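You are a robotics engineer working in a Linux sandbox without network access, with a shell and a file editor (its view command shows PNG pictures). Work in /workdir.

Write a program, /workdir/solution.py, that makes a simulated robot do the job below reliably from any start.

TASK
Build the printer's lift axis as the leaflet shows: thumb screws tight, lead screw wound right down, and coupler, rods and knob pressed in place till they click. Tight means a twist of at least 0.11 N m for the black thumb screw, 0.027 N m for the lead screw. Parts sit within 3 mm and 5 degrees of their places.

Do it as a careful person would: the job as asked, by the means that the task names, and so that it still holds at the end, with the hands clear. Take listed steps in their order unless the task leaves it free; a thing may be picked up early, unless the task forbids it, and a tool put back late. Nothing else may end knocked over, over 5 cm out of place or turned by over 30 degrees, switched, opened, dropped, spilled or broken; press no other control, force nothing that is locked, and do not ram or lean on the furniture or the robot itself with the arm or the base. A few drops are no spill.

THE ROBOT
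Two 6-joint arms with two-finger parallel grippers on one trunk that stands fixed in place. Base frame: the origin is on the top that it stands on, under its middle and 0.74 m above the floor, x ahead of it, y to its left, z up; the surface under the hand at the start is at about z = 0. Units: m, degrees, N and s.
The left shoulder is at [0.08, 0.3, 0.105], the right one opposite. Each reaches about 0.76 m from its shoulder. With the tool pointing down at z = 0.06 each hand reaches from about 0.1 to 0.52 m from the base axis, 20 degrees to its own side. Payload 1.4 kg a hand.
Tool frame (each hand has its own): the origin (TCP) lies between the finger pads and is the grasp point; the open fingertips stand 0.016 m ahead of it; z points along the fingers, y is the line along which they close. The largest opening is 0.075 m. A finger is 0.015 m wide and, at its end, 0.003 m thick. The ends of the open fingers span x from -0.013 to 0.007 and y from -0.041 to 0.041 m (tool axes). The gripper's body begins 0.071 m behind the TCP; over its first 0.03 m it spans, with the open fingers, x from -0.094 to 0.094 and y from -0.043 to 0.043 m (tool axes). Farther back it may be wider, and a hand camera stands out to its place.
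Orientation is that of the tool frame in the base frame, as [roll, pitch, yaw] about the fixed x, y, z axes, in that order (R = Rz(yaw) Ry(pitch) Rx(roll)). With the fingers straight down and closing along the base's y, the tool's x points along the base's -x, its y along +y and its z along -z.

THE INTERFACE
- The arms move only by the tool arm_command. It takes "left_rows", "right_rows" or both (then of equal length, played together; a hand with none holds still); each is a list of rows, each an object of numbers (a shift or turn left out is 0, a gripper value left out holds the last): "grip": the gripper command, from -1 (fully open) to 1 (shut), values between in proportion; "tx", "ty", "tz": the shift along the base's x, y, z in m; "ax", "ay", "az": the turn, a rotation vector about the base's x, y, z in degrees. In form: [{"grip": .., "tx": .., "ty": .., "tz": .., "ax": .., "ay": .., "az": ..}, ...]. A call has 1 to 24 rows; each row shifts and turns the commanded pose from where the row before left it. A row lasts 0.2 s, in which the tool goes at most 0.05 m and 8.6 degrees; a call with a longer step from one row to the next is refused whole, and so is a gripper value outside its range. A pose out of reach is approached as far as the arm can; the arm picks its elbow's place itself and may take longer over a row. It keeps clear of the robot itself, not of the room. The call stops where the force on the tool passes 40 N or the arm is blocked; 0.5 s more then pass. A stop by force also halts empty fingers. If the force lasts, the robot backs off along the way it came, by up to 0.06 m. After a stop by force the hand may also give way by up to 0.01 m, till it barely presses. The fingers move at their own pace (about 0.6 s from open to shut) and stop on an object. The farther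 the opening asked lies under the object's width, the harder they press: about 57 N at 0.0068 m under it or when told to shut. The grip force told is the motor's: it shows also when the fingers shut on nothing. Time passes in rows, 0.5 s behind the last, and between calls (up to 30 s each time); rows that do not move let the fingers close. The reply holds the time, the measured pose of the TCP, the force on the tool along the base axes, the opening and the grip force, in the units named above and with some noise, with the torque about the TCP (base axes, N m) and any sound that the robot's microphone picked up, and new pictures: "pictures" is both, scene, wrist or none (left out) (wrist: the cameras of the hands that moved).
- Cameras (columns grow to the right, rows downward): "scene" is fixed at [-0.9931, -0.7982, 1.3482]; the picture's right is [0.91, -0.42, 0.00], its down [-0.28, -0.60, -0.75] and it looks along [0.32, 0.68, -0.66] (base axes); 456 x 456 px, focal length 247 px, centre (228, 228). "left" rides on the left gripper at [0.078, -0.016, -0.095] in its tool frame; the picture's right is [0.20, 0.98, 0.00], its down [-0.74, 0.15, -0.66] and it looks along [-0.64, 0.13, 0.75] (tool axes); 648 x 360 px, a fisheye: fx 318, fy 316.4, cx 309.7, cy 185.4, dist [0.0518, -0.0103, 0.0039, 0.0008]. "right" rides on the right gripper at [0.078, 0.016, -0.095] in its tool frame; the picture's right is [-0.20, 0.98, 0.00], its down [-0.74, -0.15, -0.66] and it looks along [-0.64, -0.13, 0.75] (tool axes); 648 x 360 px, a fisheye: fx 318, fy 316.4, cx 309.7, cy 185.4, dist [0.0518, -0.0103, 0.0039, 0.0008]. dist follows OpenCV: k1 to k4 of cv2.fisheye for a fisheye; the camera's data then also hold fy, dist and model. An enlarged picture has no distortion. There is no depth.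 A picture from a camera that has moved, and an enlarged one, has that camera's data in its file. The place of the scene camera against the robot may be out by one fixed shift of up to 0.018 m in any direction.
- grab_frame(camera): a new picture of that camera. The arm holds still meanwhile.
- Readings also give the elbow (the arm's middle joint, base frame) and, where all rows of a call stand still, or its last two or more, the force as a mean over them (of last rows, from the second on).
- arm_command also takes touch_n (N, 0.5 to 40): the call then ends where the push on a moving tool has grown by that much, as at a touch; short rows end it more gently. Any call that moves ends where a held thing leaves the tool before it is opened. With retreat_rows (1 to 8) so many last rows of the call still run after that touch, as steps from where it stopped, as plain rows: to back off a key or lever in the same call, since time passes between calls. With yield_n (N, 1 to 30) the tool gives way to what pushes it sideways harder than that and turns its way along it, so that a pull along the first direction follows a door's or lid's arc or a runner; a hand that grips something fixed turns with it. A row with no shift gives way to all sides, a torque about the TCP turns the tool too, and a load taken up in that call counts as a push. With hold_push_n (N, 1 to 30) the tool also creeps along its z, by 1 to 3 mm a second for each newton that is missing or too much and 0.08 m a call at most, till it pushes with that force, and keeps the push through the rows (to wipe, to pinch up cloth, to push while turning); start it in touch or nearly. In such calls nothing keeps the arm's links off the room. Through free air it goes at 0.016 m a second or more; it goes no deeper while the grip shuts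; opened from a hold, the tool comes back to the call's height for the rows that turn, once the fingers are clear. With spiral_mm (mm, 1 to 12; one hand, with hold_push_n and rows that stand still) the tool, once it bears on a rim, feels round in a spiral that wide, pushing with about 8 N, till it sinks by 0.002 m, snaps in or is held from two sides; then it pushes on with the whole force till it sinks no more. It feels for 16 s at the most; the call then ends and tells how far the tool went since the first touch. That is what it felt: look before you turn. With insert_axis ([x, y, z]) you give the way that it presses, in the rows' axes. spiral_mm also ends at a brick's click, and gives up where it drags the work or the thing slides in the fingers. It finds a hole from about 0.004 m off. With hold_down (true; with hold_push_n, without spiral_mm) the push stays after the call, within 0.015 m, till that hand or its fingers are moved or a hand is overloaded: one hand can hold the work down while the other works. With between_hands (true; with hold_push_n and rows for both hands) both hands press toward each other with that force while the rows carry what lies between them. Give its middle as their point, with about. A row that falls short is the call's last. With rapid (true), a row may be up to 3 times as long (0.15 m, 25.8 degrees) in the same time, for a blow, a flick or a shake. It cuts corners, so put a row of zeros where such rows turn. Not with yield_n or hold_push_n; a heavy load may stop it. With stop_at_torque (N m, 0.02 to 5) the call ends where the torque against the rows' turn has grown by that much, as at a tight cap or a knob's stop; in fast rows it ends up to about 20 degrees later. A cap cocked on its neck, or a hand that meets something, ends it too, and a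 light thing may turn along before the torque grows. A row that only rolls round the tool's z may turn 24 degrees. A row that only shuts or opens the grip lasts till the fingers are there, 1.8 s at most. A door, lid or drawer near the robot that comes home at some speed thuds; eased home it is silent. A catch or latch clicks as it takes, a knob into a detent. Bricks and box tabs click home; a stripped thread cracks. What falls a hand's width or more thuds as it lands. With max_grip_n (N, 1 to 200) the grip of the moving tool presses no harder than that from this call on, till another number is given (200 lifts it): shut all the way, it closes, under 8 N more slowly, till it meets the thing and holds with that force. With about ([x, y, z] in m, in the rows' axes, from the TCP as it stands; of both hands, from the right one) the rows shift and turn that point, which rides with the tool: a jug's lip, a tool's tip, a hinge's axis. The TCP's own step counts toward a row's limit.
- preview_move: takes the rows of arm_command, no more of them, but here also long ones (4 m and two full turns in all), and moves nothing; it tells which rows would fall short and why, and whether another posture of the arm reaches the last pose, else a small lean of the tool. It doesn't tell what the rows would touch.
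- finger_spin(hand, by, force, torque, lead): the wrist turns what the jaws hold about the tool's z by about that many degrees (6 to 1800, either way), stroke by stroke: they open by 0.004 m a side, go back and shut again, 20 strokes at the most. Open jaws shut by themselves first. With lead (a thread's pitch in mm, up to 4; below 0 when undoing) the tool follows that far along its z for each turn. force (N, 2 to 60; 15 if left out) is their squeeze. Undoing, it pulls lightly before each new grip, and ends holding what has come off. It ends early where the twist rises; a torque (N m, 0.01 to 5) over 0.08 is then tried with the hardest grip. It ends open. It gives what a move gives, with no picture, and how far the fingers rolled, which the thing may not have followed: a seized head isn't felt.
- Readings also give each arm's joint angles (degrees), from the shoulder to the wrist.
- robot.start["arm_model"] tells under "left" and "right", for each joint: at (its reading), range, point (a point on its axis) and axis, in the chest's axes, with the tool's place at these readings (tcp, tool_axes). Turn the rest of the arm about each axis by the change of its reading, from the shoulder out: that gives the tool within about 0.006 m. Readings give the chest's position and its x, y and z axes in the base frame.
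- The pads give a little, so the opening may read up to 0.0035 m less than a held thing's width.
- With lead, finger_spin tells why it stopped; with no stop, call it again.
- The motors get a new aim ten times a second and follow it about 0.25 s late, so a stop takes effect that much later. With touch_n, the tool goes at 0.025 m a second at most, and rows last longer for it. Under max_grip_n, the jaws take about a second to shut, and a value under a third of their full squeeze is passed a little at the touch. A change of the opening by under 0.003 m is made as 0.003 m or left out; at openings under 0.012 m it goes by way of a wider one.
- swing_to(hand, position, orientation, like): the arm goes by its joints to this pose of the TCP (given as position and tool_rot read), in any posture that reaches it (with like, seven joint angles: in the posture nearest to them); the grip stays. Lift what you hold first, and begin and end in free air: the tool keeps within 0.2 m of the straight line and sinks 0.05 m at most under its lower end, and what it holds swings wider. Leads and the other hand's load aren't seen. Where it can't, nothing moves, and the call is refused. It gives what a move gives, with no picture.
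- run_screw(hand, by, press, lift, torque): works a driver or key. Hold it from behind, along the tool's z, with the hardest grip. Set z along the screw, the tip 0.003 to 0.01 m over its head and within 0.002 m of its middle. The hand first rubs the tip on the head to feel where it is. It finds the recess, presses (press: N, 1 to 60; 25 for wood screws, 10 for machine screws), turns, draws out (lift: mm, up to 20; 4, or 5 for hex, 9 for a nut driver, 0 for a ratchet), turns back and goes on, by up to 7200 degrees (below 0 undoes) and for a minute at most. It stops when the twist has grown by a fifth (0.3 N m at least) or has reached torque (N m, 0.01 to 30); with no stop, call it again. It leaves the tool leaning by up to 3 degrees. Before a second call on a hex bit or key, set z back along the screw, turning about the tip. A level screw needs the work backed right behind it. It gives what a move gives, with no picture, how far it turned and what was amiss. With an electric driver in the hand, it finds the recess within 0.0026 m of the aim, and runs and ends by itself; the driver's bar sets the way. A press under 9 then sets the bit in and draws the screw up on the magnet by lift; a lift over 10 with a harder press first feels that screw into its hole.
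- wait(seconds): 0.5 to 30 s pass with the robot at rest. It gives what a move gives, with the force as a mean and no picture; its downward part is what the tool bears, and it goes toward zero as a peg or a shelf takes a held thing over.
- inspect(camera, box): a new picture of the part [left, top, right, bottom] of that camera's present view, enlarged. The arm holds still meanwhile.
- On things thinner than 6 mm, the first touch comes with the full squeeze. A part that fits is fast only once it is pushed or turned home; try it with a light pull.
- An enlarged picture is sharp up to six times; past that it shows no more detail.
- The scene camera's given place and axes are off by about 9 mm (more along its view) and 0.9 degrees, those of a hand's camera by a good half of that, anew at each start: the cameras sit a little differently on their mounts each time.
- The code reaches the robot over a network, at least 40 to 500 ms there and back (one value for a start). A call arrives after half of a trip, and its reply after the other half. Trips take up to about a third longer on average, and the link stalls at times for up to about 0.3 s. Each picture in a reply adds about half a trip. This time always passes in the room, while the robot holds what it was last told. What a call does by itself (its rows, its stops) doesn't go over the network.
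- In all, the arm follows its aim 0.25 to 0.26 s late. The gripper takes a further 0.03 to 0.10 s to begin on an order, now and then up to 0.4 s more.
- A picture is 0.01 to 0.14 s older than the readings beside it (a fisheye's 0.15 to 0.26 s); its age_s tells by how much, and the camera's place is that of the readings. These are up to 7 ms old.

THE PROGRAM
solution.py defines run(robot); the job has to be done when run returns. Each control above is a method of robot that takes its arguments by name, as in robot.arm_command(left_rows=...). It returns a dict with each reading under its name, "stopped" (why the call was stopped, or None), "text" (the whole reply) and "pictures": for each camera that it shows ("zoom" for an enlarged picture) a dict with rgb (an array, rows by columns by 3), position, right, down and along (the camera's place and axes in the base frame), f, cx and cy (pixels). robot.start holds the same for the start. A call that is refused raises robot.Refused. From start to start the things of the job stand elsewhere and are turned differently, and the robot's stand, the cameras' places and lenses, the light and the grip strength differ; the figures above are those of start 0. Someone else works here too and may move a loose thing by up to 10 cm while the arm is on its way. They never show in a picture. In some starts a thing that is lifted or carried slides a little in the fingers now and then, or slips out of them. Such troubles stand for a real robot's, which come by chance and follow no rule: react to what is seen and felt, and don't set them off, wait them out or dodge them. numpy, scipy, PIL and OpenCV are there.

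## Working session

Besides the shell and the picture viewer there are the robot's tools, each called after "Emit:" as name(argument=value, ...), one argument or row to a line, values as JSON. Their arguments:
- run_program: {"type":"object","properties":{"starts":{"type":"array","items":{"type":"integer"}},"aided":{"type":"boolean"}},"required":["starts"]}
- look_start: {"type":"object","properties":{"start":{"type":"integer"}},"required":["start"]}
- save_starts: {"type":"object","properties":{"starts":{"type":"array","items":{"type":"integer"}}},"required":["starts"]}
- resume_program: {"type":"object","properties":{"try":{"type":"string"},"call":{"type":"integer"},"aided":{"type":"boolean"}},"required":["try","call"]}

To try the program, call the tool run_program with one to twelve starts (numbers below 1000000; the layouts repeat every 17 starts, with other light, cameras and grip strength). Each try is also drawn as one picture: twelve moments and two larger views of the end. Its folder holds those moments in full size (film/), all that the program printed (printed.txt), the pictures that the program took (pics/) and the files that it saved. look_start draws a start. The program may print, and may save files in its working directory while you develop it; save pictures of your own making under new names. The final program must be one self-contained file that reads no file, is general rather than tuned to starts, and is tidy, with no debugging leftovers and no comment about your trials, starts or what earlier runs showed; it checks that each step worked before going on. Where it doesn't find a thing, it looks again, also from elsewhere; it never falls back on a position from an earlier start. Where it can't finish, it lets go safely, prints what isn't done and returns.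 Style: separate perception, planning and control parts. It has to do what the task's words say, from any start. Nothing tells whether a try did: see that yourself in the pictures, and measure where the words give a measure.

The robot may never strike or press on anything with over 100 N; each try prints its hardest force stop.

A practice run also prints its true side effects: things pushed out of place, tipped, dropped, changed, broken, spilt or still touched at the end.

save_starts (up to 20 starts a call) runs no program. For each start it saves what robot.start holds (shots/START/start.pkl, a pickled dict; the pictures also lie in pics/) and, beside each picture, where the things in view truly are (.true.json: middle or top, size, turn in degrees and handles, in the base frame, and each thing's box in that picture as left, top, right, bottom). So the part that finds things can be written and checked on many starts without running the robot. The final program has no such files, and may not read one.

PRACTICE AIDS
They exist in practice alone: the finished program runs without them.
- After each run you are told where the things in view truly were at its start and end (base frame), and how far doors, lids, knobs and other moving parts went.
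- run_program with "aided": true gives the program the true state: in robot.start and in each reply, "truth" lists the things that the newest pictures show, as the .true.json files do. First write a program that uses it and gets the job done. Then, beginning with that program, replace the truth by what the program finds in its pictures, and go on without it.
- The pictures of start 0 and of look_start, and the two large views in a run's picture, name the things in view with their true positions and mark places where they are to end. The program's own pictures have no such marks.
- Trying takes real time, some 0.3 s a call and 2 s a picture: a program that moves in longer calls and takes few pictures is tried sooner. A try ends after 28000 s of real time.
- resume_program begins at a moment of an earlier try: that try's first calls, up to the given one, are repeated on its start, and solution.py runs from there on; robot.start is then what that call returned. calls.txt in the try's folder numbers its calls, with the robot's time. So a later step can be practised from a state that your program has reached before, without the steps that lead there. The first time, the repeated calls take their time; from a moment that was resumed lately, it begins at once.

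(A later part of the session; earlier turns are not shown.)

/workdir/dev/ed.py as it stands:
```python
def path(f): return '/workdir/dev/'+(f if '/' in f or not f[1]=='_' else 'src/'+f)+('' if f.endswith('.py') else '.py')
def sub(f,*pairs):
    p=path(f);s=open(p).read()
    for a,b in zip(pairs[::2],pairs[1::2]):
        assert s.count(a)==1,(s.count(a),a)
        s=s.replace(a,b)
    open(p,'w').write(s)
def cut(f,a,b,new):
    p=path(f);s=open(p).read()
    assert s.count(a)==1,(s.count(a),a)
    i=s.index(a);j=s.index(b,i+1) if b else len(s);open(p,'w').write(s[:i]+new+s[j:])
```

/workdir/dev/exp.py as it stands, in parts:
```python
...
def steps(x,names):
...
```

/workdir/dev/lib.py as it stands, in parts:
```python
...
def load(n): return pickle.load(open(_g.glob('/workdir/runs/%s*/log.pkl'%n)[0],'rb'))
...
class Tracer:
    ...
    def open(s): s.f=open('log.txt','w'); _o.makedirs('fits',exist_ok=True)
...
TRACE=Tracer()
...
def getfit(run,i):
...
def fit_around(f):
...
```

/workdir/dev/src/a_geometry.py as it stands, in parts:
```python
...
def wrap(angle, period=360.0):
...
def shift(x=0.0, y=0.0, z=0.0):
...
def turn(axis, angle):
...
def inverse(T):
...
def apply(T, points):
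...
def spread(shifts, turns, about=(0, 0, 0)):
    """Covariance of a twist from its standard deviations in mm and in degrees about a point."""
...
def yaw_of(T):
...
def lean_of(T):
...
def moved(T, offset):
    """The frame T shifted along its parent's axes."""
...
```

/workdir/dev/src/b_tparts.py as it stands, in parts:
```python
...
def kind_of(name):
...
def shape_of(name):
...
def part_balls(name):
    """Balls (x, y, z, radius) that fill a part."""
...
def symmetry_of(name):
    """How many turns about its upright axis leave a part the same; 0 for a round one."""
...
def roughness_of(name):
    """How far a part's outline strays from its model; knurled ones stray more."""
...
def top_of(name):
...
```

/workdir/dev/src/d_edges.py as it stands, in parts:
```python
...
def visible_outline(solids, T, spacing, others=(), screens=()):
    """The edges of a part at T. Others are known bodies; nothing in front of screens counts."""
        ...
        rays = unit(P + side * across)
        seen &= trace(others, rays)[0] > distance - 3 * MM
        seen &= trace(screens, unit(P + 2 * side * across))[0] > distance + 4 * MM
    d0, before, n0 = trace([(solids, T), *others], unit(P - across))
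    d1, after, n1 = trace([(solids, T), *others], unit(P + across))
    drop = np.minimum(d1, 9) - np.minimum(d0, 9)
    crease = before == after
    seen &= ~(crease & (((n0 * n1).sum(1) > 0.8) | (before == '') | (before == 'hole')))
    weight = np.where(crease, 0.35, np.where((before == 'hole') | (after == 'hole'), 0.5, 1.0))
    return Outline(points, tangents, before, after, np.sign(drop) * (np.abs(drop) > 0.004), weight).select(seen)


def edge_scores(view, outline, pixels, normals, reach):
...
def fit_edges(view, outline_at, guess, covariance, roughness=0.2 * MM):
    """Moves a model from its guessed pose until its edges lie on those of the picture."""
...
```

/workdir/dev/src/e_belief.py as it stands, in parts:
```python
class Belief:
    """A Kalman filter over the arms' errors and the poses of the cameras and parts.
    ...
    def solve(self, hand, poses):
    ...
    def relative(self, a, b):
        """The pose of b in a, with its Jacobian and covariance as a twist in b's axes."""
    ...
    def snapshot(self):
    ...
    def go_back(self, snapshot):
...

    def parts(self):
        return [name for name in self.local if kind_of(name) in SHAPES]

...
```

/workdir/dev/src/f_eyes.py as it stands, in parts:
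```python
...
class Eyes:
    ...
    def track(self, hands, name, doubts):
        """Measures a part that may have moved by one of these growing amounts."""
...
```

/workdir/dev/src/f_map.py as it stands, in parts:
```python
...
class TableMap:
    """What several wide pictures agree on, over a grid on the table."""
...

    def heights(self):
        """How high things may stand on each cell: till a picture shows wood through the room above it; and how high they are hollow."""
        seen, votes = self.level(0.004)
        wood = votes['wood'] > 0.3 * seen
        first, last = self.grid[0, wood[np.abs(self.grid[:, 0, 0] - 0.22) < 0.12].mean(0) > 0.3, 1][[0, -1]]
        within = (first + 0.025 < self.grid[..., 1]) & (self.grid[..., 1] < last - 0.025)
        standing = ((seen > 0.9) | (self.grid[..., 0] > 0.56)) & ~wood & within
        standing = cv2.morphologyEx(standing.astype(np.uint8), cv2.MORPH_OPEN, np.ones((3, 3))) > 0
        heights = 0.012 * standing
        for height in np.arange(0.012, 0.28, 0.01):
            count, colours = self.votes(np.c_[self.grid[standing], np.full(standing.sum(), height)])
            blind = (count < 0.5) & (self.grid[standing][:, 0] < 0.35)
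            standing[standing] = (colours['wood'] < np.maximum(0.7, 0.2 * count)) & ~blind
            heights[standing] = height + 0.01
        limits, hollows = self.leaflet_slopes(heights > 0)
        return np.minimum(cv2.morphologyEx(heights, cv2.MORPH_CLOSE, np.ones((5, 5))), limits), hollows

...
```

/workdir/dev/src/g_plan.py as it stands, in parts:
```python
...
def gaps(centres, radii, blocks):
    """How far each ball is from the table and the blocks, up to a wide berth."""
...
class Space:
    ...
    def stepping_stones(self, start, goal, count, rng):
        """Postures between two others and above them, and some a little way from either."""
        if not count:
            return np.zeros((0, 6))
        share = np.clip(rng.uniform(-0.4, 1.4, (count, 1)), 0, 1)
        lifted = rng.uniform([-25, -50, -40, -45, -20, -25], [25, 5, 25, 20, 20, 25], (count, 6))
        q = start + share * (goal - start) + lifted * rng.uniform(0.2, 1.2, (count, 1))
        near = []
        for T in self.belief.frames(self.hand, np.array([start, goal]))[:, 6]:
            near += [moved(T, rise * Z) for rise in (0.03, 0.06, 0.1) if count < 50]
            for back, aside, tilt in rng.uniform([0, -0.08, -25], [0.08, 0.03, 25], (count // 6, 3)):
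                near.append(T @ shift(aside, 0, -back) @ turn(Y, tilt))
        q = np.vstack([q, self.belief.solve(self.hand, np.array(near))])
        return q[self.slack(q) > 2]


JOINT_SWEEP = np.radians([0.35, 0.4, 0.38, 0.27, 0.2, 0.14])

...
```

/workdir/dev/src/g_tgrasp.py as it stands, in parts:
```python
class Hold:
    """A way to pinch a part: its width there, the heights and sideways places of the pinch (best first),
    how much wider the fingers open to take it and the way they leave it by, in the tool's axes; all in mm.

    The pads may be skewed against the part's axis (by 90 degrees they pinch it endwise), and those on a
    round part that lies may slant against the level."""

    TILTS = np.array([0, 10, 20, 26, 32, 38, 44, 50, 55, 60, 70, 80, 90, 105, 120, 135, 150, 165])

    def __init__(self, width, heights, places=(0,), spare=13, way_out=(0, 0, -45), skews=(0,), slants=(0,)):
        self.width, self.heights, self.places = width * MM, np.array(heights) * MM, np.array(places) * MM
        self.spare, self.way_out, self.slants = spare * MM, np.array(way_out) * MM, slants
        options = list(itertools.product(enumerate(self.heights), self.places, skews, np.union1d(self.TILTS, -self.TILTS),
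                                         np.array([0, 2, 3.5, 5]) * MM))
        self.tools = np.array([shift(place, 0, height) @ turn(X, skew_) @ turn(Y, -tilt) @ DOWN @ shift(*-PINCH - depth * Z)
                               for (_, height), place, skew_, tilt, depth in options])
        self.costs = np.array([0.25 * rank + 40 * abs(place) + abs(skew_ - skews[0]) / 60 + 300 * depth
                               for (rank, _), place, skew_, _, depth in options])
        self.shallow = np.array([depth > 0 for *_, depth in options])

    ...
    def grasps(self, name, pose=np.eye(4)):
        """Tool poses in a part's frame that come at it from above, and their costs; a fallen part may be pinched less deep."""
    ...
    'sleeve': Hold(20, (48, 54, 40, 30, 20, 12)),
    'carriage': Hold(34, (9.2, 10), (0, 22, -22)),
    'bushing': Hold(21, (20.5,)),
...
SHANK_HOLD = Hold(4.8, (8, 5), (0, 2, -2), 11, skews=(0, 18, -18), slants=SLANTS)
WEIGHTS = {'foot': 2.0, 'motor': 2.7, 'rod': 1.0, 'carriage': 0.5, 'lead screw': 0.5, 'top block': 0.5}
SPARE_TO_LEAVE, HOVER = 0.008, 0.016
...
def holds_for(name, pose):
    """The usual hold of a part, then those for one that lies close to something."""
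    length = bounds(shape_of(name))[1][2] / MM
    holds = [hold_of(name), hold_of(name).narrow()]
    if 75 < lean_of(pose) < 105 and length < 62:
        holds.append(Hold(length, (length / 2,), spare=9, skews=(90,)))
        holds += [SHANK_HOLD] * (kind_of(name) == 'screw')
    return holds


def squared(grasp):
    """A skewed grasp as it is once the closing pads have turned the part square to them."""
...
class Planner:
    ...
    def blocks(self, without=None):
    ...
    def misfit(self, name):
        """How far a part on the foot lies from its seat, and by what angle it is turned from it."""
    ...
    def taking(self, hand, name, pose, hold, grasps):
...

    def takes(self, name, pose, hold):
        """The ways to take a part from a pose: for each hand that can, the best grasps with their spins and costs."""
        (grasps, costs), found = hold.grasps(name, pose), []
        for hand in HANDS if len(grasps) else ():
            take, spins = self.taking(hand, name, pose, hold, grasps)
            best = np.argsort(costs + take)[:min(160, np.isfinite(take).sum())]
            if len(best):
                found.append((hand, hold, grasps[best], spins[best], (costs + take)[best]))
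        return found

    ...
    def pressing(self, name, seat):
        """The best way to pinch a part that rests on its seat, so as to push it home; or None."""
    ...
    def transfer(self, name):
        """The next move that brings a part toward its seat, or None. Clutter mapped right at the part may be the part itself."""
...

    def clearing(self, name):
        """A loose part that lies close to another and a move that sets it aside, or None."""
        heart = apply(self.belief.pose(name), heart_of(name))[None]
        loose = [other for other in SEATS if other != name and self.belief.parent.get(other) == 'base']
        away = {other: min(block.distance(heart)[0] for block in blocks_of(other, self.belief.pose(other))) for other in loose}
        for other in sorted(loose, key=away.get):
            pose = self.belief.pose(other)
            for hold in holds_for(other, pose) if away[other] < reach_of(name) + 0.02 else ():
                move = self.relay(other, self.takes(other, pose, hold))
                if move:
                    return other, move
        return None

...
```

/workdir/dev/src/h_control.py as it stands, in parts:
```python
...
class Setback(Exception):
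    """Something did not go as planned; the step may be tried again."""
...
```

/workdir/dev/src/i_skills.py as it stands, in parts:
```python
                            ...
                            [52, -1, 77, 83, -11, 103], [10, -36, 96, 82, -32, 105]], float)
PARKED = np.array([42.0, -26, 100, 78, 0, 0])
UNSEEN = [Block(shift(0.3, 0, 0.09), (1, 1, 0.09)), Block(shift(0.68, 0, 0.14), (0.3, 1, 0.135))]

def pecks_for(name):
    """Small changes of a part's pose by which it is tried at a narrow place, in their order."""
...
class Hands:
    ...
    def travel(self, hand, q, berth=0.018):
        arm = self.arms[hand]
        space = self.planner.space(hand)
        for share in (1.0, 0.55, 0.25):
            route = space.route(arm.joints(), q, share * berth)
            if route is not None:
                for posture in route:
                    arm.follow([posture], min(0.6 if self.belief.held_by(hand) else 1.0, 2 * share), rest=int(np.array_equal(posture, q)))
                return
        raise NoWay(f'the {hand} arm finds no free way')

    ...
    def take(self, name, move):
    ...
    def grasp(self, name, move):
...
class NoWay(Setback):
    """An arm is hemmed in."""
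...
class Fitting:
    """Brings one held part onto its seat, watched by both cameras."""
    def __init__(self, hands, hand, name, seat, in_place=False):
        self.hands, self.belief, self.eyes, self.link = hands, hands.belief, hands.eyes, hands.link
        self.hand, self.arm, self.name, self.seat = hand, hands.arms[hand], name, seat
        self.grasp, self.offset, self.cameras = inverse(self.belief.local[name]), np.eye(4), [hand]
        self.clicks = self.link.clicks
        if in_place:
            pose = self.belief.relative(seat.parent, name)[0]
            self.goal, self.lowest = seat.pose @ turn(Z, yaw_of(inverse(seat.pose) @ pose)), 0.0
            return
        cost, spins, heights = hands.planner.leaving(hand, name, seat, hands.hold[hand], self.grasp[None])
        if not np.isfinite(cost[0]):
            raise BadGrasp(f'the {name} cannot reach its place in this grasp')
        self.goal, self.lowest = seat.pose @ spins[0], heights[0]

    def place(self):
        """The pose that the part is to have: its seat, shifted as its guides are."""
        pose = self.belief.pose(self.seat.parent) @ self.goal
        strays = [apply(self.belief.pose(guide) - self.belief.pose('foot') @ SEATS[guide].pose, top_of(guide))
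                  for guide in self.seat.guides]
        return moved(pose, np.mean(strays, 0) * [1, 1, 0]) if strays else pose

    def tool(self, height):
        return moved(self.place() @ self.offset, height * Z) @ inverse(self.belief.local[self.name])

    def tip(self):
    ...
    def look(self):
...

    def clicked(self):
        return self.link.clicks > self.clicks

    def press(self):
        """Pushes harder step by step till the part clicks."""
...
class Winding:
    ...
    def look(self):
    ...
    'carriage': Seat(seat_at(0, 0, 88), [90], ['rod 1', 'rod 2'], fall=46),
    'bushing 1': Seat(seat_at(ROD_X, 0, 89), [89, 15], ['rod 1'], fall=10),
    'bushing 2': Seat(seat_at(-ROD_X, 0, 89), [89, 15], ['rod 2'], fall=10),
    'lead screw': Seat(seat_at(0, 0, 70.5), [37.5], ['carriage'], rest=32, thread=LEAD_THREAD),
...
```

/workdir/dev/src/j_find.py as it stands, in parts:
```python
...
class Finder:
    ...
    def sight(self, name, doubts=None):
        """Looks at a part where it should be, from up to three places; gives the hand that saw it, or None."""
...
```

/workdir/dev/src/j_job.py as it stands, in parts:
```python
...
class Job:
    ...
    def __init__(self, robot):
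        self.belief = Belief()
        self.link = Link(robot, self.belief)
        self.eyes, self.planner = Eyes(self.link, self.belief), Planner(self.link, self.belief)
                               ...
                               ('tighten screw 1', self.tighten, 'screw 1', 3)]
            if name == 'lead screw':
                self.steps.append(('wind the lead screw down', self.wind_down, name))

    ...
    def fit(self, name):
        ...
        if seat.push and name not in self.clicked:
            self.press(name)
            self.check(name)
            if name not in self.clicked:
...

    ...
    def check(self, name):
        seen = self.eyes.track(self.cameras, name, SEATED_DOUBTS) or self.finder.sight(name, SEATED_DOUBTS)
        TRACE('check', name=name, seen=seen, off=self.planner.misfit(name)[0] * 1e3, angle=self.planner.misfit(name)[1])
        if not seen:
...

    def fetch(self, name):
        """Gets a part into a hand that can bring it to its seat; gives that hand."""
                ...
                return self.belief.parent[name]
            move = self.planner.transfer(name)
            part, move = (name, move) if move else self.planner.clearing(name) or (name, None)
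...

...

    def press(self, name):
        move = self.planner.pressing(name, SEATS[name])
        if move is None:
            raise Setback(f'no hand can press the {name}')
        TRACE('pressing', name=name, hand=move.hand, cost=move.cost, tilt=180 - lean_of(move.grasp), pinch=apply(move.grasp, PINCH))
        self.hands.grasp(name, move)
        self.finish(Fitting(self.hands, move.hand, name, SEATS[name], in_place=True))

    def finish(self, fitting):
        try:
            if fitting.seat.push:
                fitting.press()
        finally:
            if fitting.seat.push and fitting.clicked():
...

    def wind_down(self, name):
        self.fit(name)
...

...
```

View /tmp/b.png

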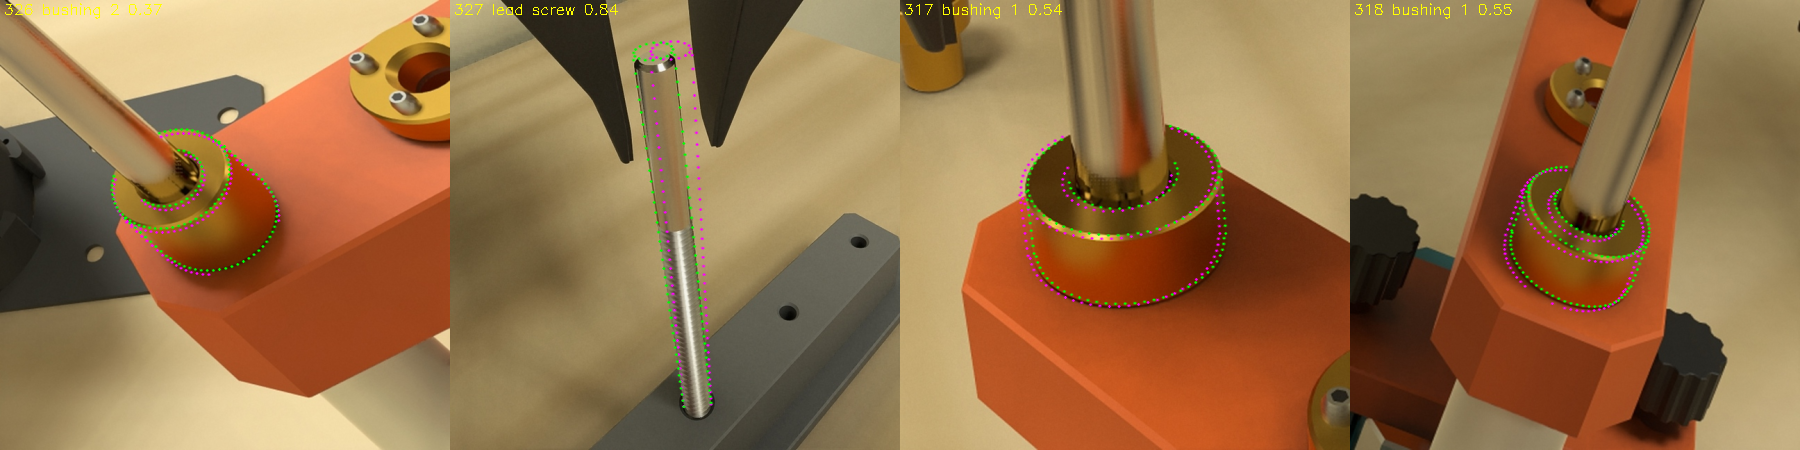

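```bash
cd /workdir/dev; sed -n 1,92p src/d_edges.py | grep -n "def likeness" -A32; cat > e1.py <<'E'
from ed import *
sub('d_edges',"""    weight = np.where(crease, 0.35, np.where((before == 'hole') | (after == 'hole'), 0.5, 1.0))
""","""    weight = np.where(crease, 0.35, np.where((before == 'hole') | (after == 'hole'), 0.5, 1.0))
    mirrored = ((before == 'gold') & (after == 'orange')) | ((before == 'orange') & (after == 'gold'))
    weight[mirrored] = 0.15
""")
E
cat > t1.py <<'E'
from exp import *
L=[('036_start3',i) for i in(255,256,264,265)]+[('042_start6',i) for i in(202,203)]+[('042_start7',i) for i in(317,318,325,326,198,199,207,208,218,219,231,232)]
for run,i in L:
    f=getfit(run,i);n=f['name'];ar=fit_around(f);out=[]
    oa=lambda T:visible_outline(shape_of(n),T,0.001,*ar)
    for dz in(0,0.015,-0.015):
        g=fit_edges(f['view'],oa,f['pose']@shift(z=dz),spread([0.8,0.8,1.2],1),roughness_of(n));out.append('%.2f/%d'%(g.support,g.samples))
    print(run,i,'%.2f'%f['sup'],out)
E
python3 t1.py; python3 e1.py; echo; python3 t1.py
```

```text
62:def likeness(colour, tones, at_rim=False):
63-    """How well the tones suit a material, from 0 to 1; near its rim a shiny part mirrors the table."""
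64-    red, blue = tones[..., 0], tones[..., 1]
65-    if colour == 'teal':
66-        return step(-0.42 - red, 0.12) * step(0.72 - blue, 0.1)
67-    if colour in ('orange', 'red'):
68-        return step(red - 0.36, 0.12)
69-    if colour == 'blue':
70-        return step(blue - (0.2 if at_rim else 0.62), 0.15)
71-    if colour == 'gold':
72-        return step(-0.25 - blue, 0.12) * step(0.4 - red, 0.1)
73-    if colour in ('dark', 'slate', 'white', 'alloy'):
74-        return step(red + 0.42, 0.1) * step(0.25 - red, 0.1) * step(blue + 0.2, 0.1) * step(0.7 - blue, 0.1)
75-    return np.ones(red.shape, np.float32)
76-
77-
78-VIVID = ('teal', 'orange', 'red', 'blue', 'gold')
79-
80-
81-class Outline:
82-    """Samples on a model's visible edges, with the material on either side of each and the side that is outside."""
83-
84-    def __init__(self, points, tangents, before, after, outside, weight):
85-        self.points, self.tangents, self.outside, self.weight = points, tangents, outside, weight
86-        self.before, self.after = before, after
87-
88-    def select(self, keep):
89-        return Outline(*(values[keep] for values in (self.points, self.tangents, self.before, self.after, self.outside, self.weight)))
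90-
91-
92-def trace(bodies, rays):
036_start3 255 0.49 ['0.51/121', '0.02/136', '0.00/0']
036_start3 256 0.51 ['0.50/124', '0.02/154', '0.00/0']
036_start3 264 0.56 ['0.55/121', '0.01/136', '0.00/0']
036_start3 265 0.50 ['0.52/124', '0.00/153', '0.00/0']
042_start6 202 0.55 ['0.56/122', '0.02/141', '0.00/0']
042_start6 203 0.46 ['0.48/123', '0.01/152', '0.00/0']
042_start7 317 0.54 ['0.56/121', '0.02/150', '0.00/0']
042_start7 318 0.55 ['0.57/124', '0.03/147', '0.00/0']
042_start7 325 0.55 ['0.55/122', '0.04/147', '0.00/0']
042_start7 326 0.37 ['0.42/123', '0.01/152', '0.00/0']
042_start7 198 0.63 ['0.63/93', '0.11/73', '0.09/88']
042_start7 199 0.50 ['0.50/56', '0.04/28', '0.01/72']
042_start7 207 0.84 ['0.83/95', '0.12/68', '0.00/90']
042_start7 208 0.73 ['0.71/69', '0.23/40', '0.13/75']
042_start7 218 0.63 ['0.64/97', '0.12/69', '0.04/90']
042_start7 219 0.46 ['0.46/54', '0.13/33', '0.03/67']
042_start7 231 0.61 ['0.59/98', '0.17/70', '0.04/96']
042_start7 232 0.77 ['0.74/83', '0.24/54', '0.06/93']

036_start3 255 0.49 ['0.80/121', '0.01/132', '0.00/0']
036_start3 256 0.51 ['0.75/123', '0.02/154', '0.00/0']
036_start3 264 0.56 ['0.80/120', '0.01/134', '0.00/0']
036_start3 265 0.50 ['0.76/123', '0.00/153', '0.00/0']
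042_start6 202 0.55 ['0.76/122', '0.05/128', '0.00/0']
042_start6 203 0.46 ['0.79/123', '0.01/152', '0.00/0']
042_start7 317 0.54 ['0.86/121', '0.01/128', '0.00/0']
042_start7 318 0.55 ['0.77/124', '0.08/147', '0.00/0']
042_start7 325 0.55 ['0.83/120', '0.02/149', '0.00/0']
042_start7 326 0.37 ['0.69/123', '0.00/151', '0.00/0']
042_start7 198 0.63 ['0.70/92', '0.12/73', '0.17/89']
042_start7 199 0.50 ['0.57/56', '0.04/28', '0.01/72']
042_start7 207 0.84 ['0.86/95', '0.09/68', '0.00/90']
042_start7 208 0.73 ['0.79/69', '0.23/40', '0.15/76']
042_start7 218 0.63 ['0.79/97', '0.15/69', '0.11/90']
042_start7 219 0.46 ['0.54/54', '0.13/33', '0.09/67']
042_start7 231 0.61 ['0.70/98', '0.17/70', '0.05/96']
042_start7 232 0.77 ['0.84/80', '0.35/59', '0.28/88']
```

```bash
cd /workdir/dev; cat > e1.py <<'E'
from ed import *
sub('g_tgrasp',"""    The pads may be skewed against the part's axis (by 90 degrees they pinch it endwise), and those on a
    round part that lies may slant against the level.\"\"\"""","""    The pads may be skewed against the part's axis (by 90 degrees they pinch it endwise) and turned about it,
    and those on a round part that lies may slant against the level.\"\"\"""",
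"way_out=(0, 0, -45), skews=(0,), slants=(0,)):","way_out=(0, 0, -45), skews=(0,), turns=(0,), slants=(0,)):",
"""        options = list(itertools.product(enumerate(self.heights), self.places, skews, np.union1d(self.TILTS, -self.TILTS),
                                         np.array([0, 2, 3.5, 5]) * MM))
        self.tools = np.array([shift(place, 0, height) @ turn(X, skew_) @ turn(Y, -tilt) @ DOWN @ shift(*-PINCH - depth * Z)
                               for (_, height), place, skew_, tilt, depth in options])
        self.costs = np.array([0.25 * rank + 40 * abs(place) + abs(skew_ - skews[0]) / 60 + 300 * depth
                               for (rank, _), place, skew_, _, depth in options])
""","""        options = list(itertools.product(enumerate(self.heights), self.places, skews, turns,
                                         np.union1d(self.TILTS, -self.TILTS), np.array([0, 2, 3.5, 5]) * MM))
        self.tools = np.array([shift(place, 0, height) @ turn(Z, turned) @ turn(X, skew_) @ turn(Y, -tilt) @ DOWN
                               @ shift(*-PINCH - depth * Z) for (_, height), place, skew_, turned, tilt, depth in options])
        self.costs = np.array([0.25 * rank + 40 * abs(place) + abs(skew_ - skews[0]) / 60 + 300 * depth
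                               for (rank, _), place, skew_, *_, depth in options])
""",
"'carriage': Hold(34, (9.2, 10), (0, 22, -22)),","'carriage': Hold(34, (9.2, 10), (0, 22, -22, 40, -40)),",
"WEIGHTS = {","SHAFT_HOLD = Hold(5, (53,), spare=15, turns=range(0, 90, 10))\nWEIGHTS = {",
"""        holds += [SHANK_HOLD] * (kind_of(name) == 'screw')
    return holds
""","""        holds += [SHANK_HOLD] * (kind_of(name) == 'screw')
    return holds + [SHAFT_HOLD] * (name == 'motor' and lean_of(pose) < 20)
""",
"""            take, spins = self.taking(hand, name, pose, hold, grasps)
            best =""","""            take, spins = self.taking(hand, name, pose, hold, grasps)
            for i in np.flatnonzero(np.isfinite(take) & (np.abs(grasps[:, 2, 1]) > 0.1)):
                take[i] += 1500 * self.jostling(name, pose, pose @ spins[i] @ grasps[i] @ inverse(squared(grasps[i])))
            best =""",
"""    def takes(self, name, pose, hold):""","""    def jostling(self, name, before, after):
        \"\"\"How deep a part that turns from one pose to another would swing into its neighbours.\"\"\"
        balls = part_balls(name)
        then, now = gaps(np.array([apply(pose, balls[:, :3]) for pose in (before, after)]), balls[:, 3], self.blocks(name))
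        return max(0.0, (np.minimum(then, 0.002) - now).max())

    def takes(self, name, pose, hold):""",
"""    def clearing(self, name):""","""    def handier(self, name):
        \"\"\"The next move for a part, which first changes names with its twin if that is easier to take.\"\"\"
        move, twin = self.transfer(name), name.replace('1', '2')
        if twin != name and self.belief.parent[name] == self.belief.parent.get(twin) == 'base' and (not move or move.cost > 6):
            self.belief.swap(name, twin)
            other = self.transfer(name)
            if other and (not move or other.cost < move.cost - 1):
                return other
            self.belief.swap(name, twin)
        return move

    def clearing(self, name):""")
sub('e_belief',"""    def parts(self):""","""    def swap(self, a, b):
        for table in (self.slots, self.parent, self.local):
            table[a], table[b] = table[b], table[a]

    def parts(self):""")
sub('g_plan','''        """Postures between two others and above them, and some a little way from either."""''','''        """Postures between two others and above them, some a little way from either, and some with the arm folded."""''',
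"""        q = start + share * (goal - start) + lifted * rng.uniform(0.2, 1.2, (count, 1))
""","""        q = start + share * (goal - start) + lifted * rng.uniform(0.2, 1.2, (count, 1))
        swings = rng.uniform(min(start[0], goal[0]) - 30, max(start[0], goal[0]) + 30, count // 3)
        q[:len(swings), 0] = swings
        folded = [np.r_[a[0], b[1:]] for a in (start, goal) for b in (start, goal, PARKED, RAISED) if a is not b]
""",
"q = np.vstack([q, self.belief.solve(self.hand, np.array(near))])","q = np.vstack([q, folded, self.belief.solve(self.hand, np.array(near))])",
"JOINT_SWEEP = np.radians(","PARKED, RAISED = np.array([42.0, -26, 100, 78, 0, 0]), np.array([0.0, -20, 75, 60, 0, 0])\nJOINT_SWEEP = np.radians(")
sub('i_skills',"PARKED = np.array([42.0, -26, 100, 78, 0, 0])\n","",
"""        raise NoWay(f'the {hand} arm finds no free way')""","""        self.belief.unlucky[hand].append(q)
        raise NoWay(f'the {hand} arm finds no free way')""",
"""            pose = self.belief.relative(seat.parent, name)[0]
            self.goal, self.lowest = seat.pose @ turn(Z, yaw_of(inverse(seat.pose) @ pose)), 0.0
""","""            yaw = yaw_of(inverse(seat.pose) @ self.belief.relative(seat.parent, name)[0])
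            self.goal, self.lowest = seat.pose @ turn(Z, yaw - (wrap(yaw, 360 / symmetry_of(name)) if symmetry_of(name) else 0)), 0.0
""",
"""    def place(self):
        \"\"\"The pose that the part is to have: its seat, shifted as its guides are.\"\"\"
        pose = self.belief.pose(self.seat.parent) @ self.goal
        strays = [apply(self.belief.pose(guide) - self.belief.pose('foot') @ SEATS[guide].pose, top_of(guide))
                  for guide in self.seat.guides]
        return moved(pose, np.mean(strays, 0) * [1, 1, 0]) if strays else pose

    def tool(self, height):
        return moved(self.place() @ self.offset, height * Z) @ inverse(self.belief.local[self.name])
""","""    def place(self, height=0.0):
        \"\"\"The pose that the part is to have at some height over its seat, shifted as its guides are there.\"\"\"
        pose, strays = moved(self.belief.pose(self.seat.parent) @ self.goal, height * Z), []
        for guide in self.seat.guides:
            level = np.clip(self.goal[2, 3] + height - SEATS[guide].pose[2, 3], 0, top_of(guide)[2])
            strays.append(apply(self.belief.pose(guide) - self.belief.pose('foot') @ SEATS[guide].pose, level * Z))
        return moved(pose, np.mean(strays, 0) * [1, 1, 0]) if strays else pose

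    def tool(self, height):
        return self.place(height) @ self.offset @ inverse(self.belief.local[self.name])
""",
"""    def clicked(self):""","""    def stir(self):
        \"\"\"Moves the part about on its seat by a little, and leaves it in the middle.\"\"\"
        self.look()
        height = self.height()
        for self.offset in pecks_for(self.name)[1:8] + [np.eye(4)]:
            self.go(height, 0.2, push=0.0, rest=2)

    def clicked(self):""",
"""[89, 15], ['rod 1'], fall=10)""","""[89], ['rod 1'], rest=15, fall=10)""",
"""[89, 15], ['rod 2'], fall=10)""","""[89], ['rod 2'], rest=15, fall=10)""")
sub('j_job',"""            if name == 'lead screw':
""","""            if name == 'bushing 2':
                self.steps.append(('seat the bushings', self.seat_bushings, 'bushing 1', 'bushing 2'))
            if name == 'lead screw':
""",
"""        seen = self.eyes.track(self.cameras, name, SEATED_DOUBTS) or self.finder.sight(name, SEATED_DOUBTS)
""","""        seen = (kind_of(name) == 'bushing' and self.has_sunk(name) or self.eyes.track(self.cameras, name, SEATED_DOUBTS)
                or self.finder.sight(name, SEATED_DOUBTS))
""",
"""    def fetch(self, name):""","""    def has_sunk(self, name):
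        \"\"\"Whether a part is seen right down in its seat.\"\"\"
        before = self.belief.snapshot()
        self.belief.put(name, 'foot', SEATS[name].pose, spread(0.8, [1, 1, 0.01]))
        if self.eyes.track(self.cameras, name, SEATED_DOUBTS[:1]):
            return True
        self.belief.go_back(before)
        return False

    def fetch(self, name):""",
"move = self.planner.transfer(name)","move = self.planner.handier(name)",
"""    def press(self, name):
        move = self.planner.pressing(name, SEATS[name])
        if move is None:
            raise Setback(f'no hand can press the {name}')
        TRACE('pressing', name=name, hand=move.hand, cost=move.cost, tilt=180 - lean_of(move.grasp), pinch=apply(move.grasp, PINCH))
        self.hands.grasp(name, move)
        self.finish(Fitting(self.hands, move.hand, name, SEATS[name], in_place=True))

    def finish(self, fitting):
        try:
            if fitting.seat.push:
                fitting.press()
""","""    def work_on(self, name):
        \"\"\"Takes hold of a part on its seat, to press or stir it.\"\"\"
        move = self.planner.pressing(name, SEATS[name])
        if move is None:
            raise Setback(f'no hand can take hold of the {name}')
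        TRACE('pressing', name=name, hand=move.hand, cost=move.cost, tilt=180 - lean_of(move.grasp), pinch=apply(move.grasp, PINCH))
        self.hands.grasp(name, move)
        self.finish(Fitting(self.hands, move.hand, name, SEATS[name], in_place=True), stir=not SEATS[name].push)

    def finish(self, fitting, stir=False):
        try:
            if stir:
                fitting.stir()
            if fitting.seat.push:
                fitting.press()
""",
"            self.press(name)\n","            self.work_on(name)\n",
"""    def wind_down(self, name):""","""    def seat_bushings(self, *names):
        \"\"\"A bushing that has come to lie on the rim of its hole drops in when the carriage is stirred.\"\"\"
        for _ in range(3):
            for name in names:
                self.fit(name)
            if all(self.planner.misfit(name)[0][2] < 0.003 for name in names):
                return
            self.work_on('carriage')
            for name in names:
                self.check(name)
        raise Setback('a bushing does not drop into the carriage')

    def wind_down(self, name):""")
sub('f_map',"""        wood = votes['wood'] > 0.3 * seen
        first, last = self.grid[0, wood[np.abs(self.grid[:, 0, 0] - 0.22) < 0.12].mean(0) > 0.3, 1][[0, -1]]
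""","""        wood, (first, last) = votes['wood'] > 0.3 * seen, self.ends()
""",
"""    def heights(self):""","""    def ends(self):
        \"\"\"Where the table ends to the right and to the left.\"\"\"
        seen, votes = self.level(0.004)
        wood = (votes['wood'] > 0.3 * seen)[np.abs(self.grid[:, 0, 0] - 0.22) < 0.12]
        return self.grid[0, wood.mean(0) > 0.3, 1][[0, -1]]

    def heights(self):""")
E
python3 e1.py; cat > t1.py <<'E'
from exp import *
import glob
for d in sorted(glob.glob('/workdir/runs/0[34]*/log.pkl')):
    try:
        L=pickle.load(open(d,'rb'));b=Belief();b.__dict__.update(L['b']);t=TableMap(b,L['shots'],known=['foot']);s,v=t.level(0.004)
        w=(v['wood']>0.3*s)[np.abs(t.grid[:,0,0]-0.22)<0.12].mean(0);w2=(v['wood']>0.3*s)[np.abs(t.grid[:,0,0]-0.5)<0.1].mean(0)
        print(d[14:28],t.ends(),(w[:40:3]*10).astype(int),(w2[:40:3]*10).astype(int),(w[-40::3]*10).astype(int))
    except Exception as e: print(d,repr(e))
E
python3 t1.py
```

```text
034_start0/log [-0.43    0.6175] [0 0 0 0 0 0 0 0 0 0 0 0 0 0] [0 0 1 1 1 2 2 2 3 3 3 3 2 3] [ 5  6  6  6  7  9 10 10 10 10 10  6  6  6]
034_start16/lo [-0.38    0.6175] [0 0 0 0 0 0 0 0 0 0 0 0 0 0] [2 1 2 3 3 2 2 4 4 4 5 5 4 5] [10 10  9  9  8  7  7  7  7  6  7  7  8  9]
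034_start6/log [-0.48    0.6175] [0 0 0 0 0 0 0 0 0 0 0 0 0 0] [0 0 0 0 0 1 1 1 2 2 3 3 4 4] [10 10 10 10 10  6  6  6  6  6  6  6  6  6]
034_start7/log [-0.53    0.6175] [ 0  0  0  0  0  0  0  0  0  0  0  0  4 10] [ 1  2  2  3  3  4  4  4  4  4  4  5 10 10] [ 6  6  6  6  6  6  6  6  6  6 10 10 10 10]
036_start16/lo [-0.38    0.6175] [0 0 0 0 0 0 0 0 0 0 0 0 0 0] [2 1 2 3 2 2 2 4 3 3 4 5 4 4] [10 10 10  9  8  8  7  7  7  6  7  8  8  9]
036_start3/log [-0.48    0.6175] [0 0 0 0 0 0 0 0 0 0 0 0 0 0] [2 3 5 6 6 6 6 5 6 6 6 6 5 4] [10 10 10 10 10  6  6  6  6  6  6  6  6  6]
036_start6/log [-0.48    0.6175] [0 0 0 0 0 0 0 0 0 0 0 0 0 0] [0 0 0 0 1 1 1 1 2 2 2 3 4 3] [10 10 10 10 10  6  6  6  6  6  6  6  6  6]
036_start7/log [-0.53    0.6175] [ 0  0  0  0  0  0  0  0  0  0  0  0  4 10] [ 1  2  2  3  3  4  4  4  4  4  4  6 10 10] [ 6  6  6  6  6  6  6  7  6  6 10 10 10 10]
042_start16/lo [-0.38    0.6175] [0 0 0 0 0 0 0 0 0 0 0 0 0 0] [2 2 2 2 2 2 3 3 4 4 5 5 5 5] [10 10 10  9  8  8  7  7  7  6  7  7  8  9]
042_start6/log [-0.4775  0.6175] [0 0 0 0 0 0 0 0 0 0 0 0 0 0] [0 0 0 0 0 1 1 1 2 2 3 3 4 3] [10 10 10 10 10  6  6  6  6  6  6  6  6  6]
042_start7/log [-0.53    0.6175] [ 0  0  0  0  0  0  0  0  0  0  0  0  4 10] [ 2  2  2  3  3  3  4  3  4  4  4  5 10 10] [ 6  6  6  6  6  6  6  7  6  6 10 10 10 10]
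042_start8/log [-0.38    0.6175] [0 0 0 0 0 0 0 0 0 0 0 0 0 0] [2 3 3 4 4 5 5 5 5 5 5 5 5 5] [10 10  9  9  8  7  7  7  6  6  7  7  8 10]
```

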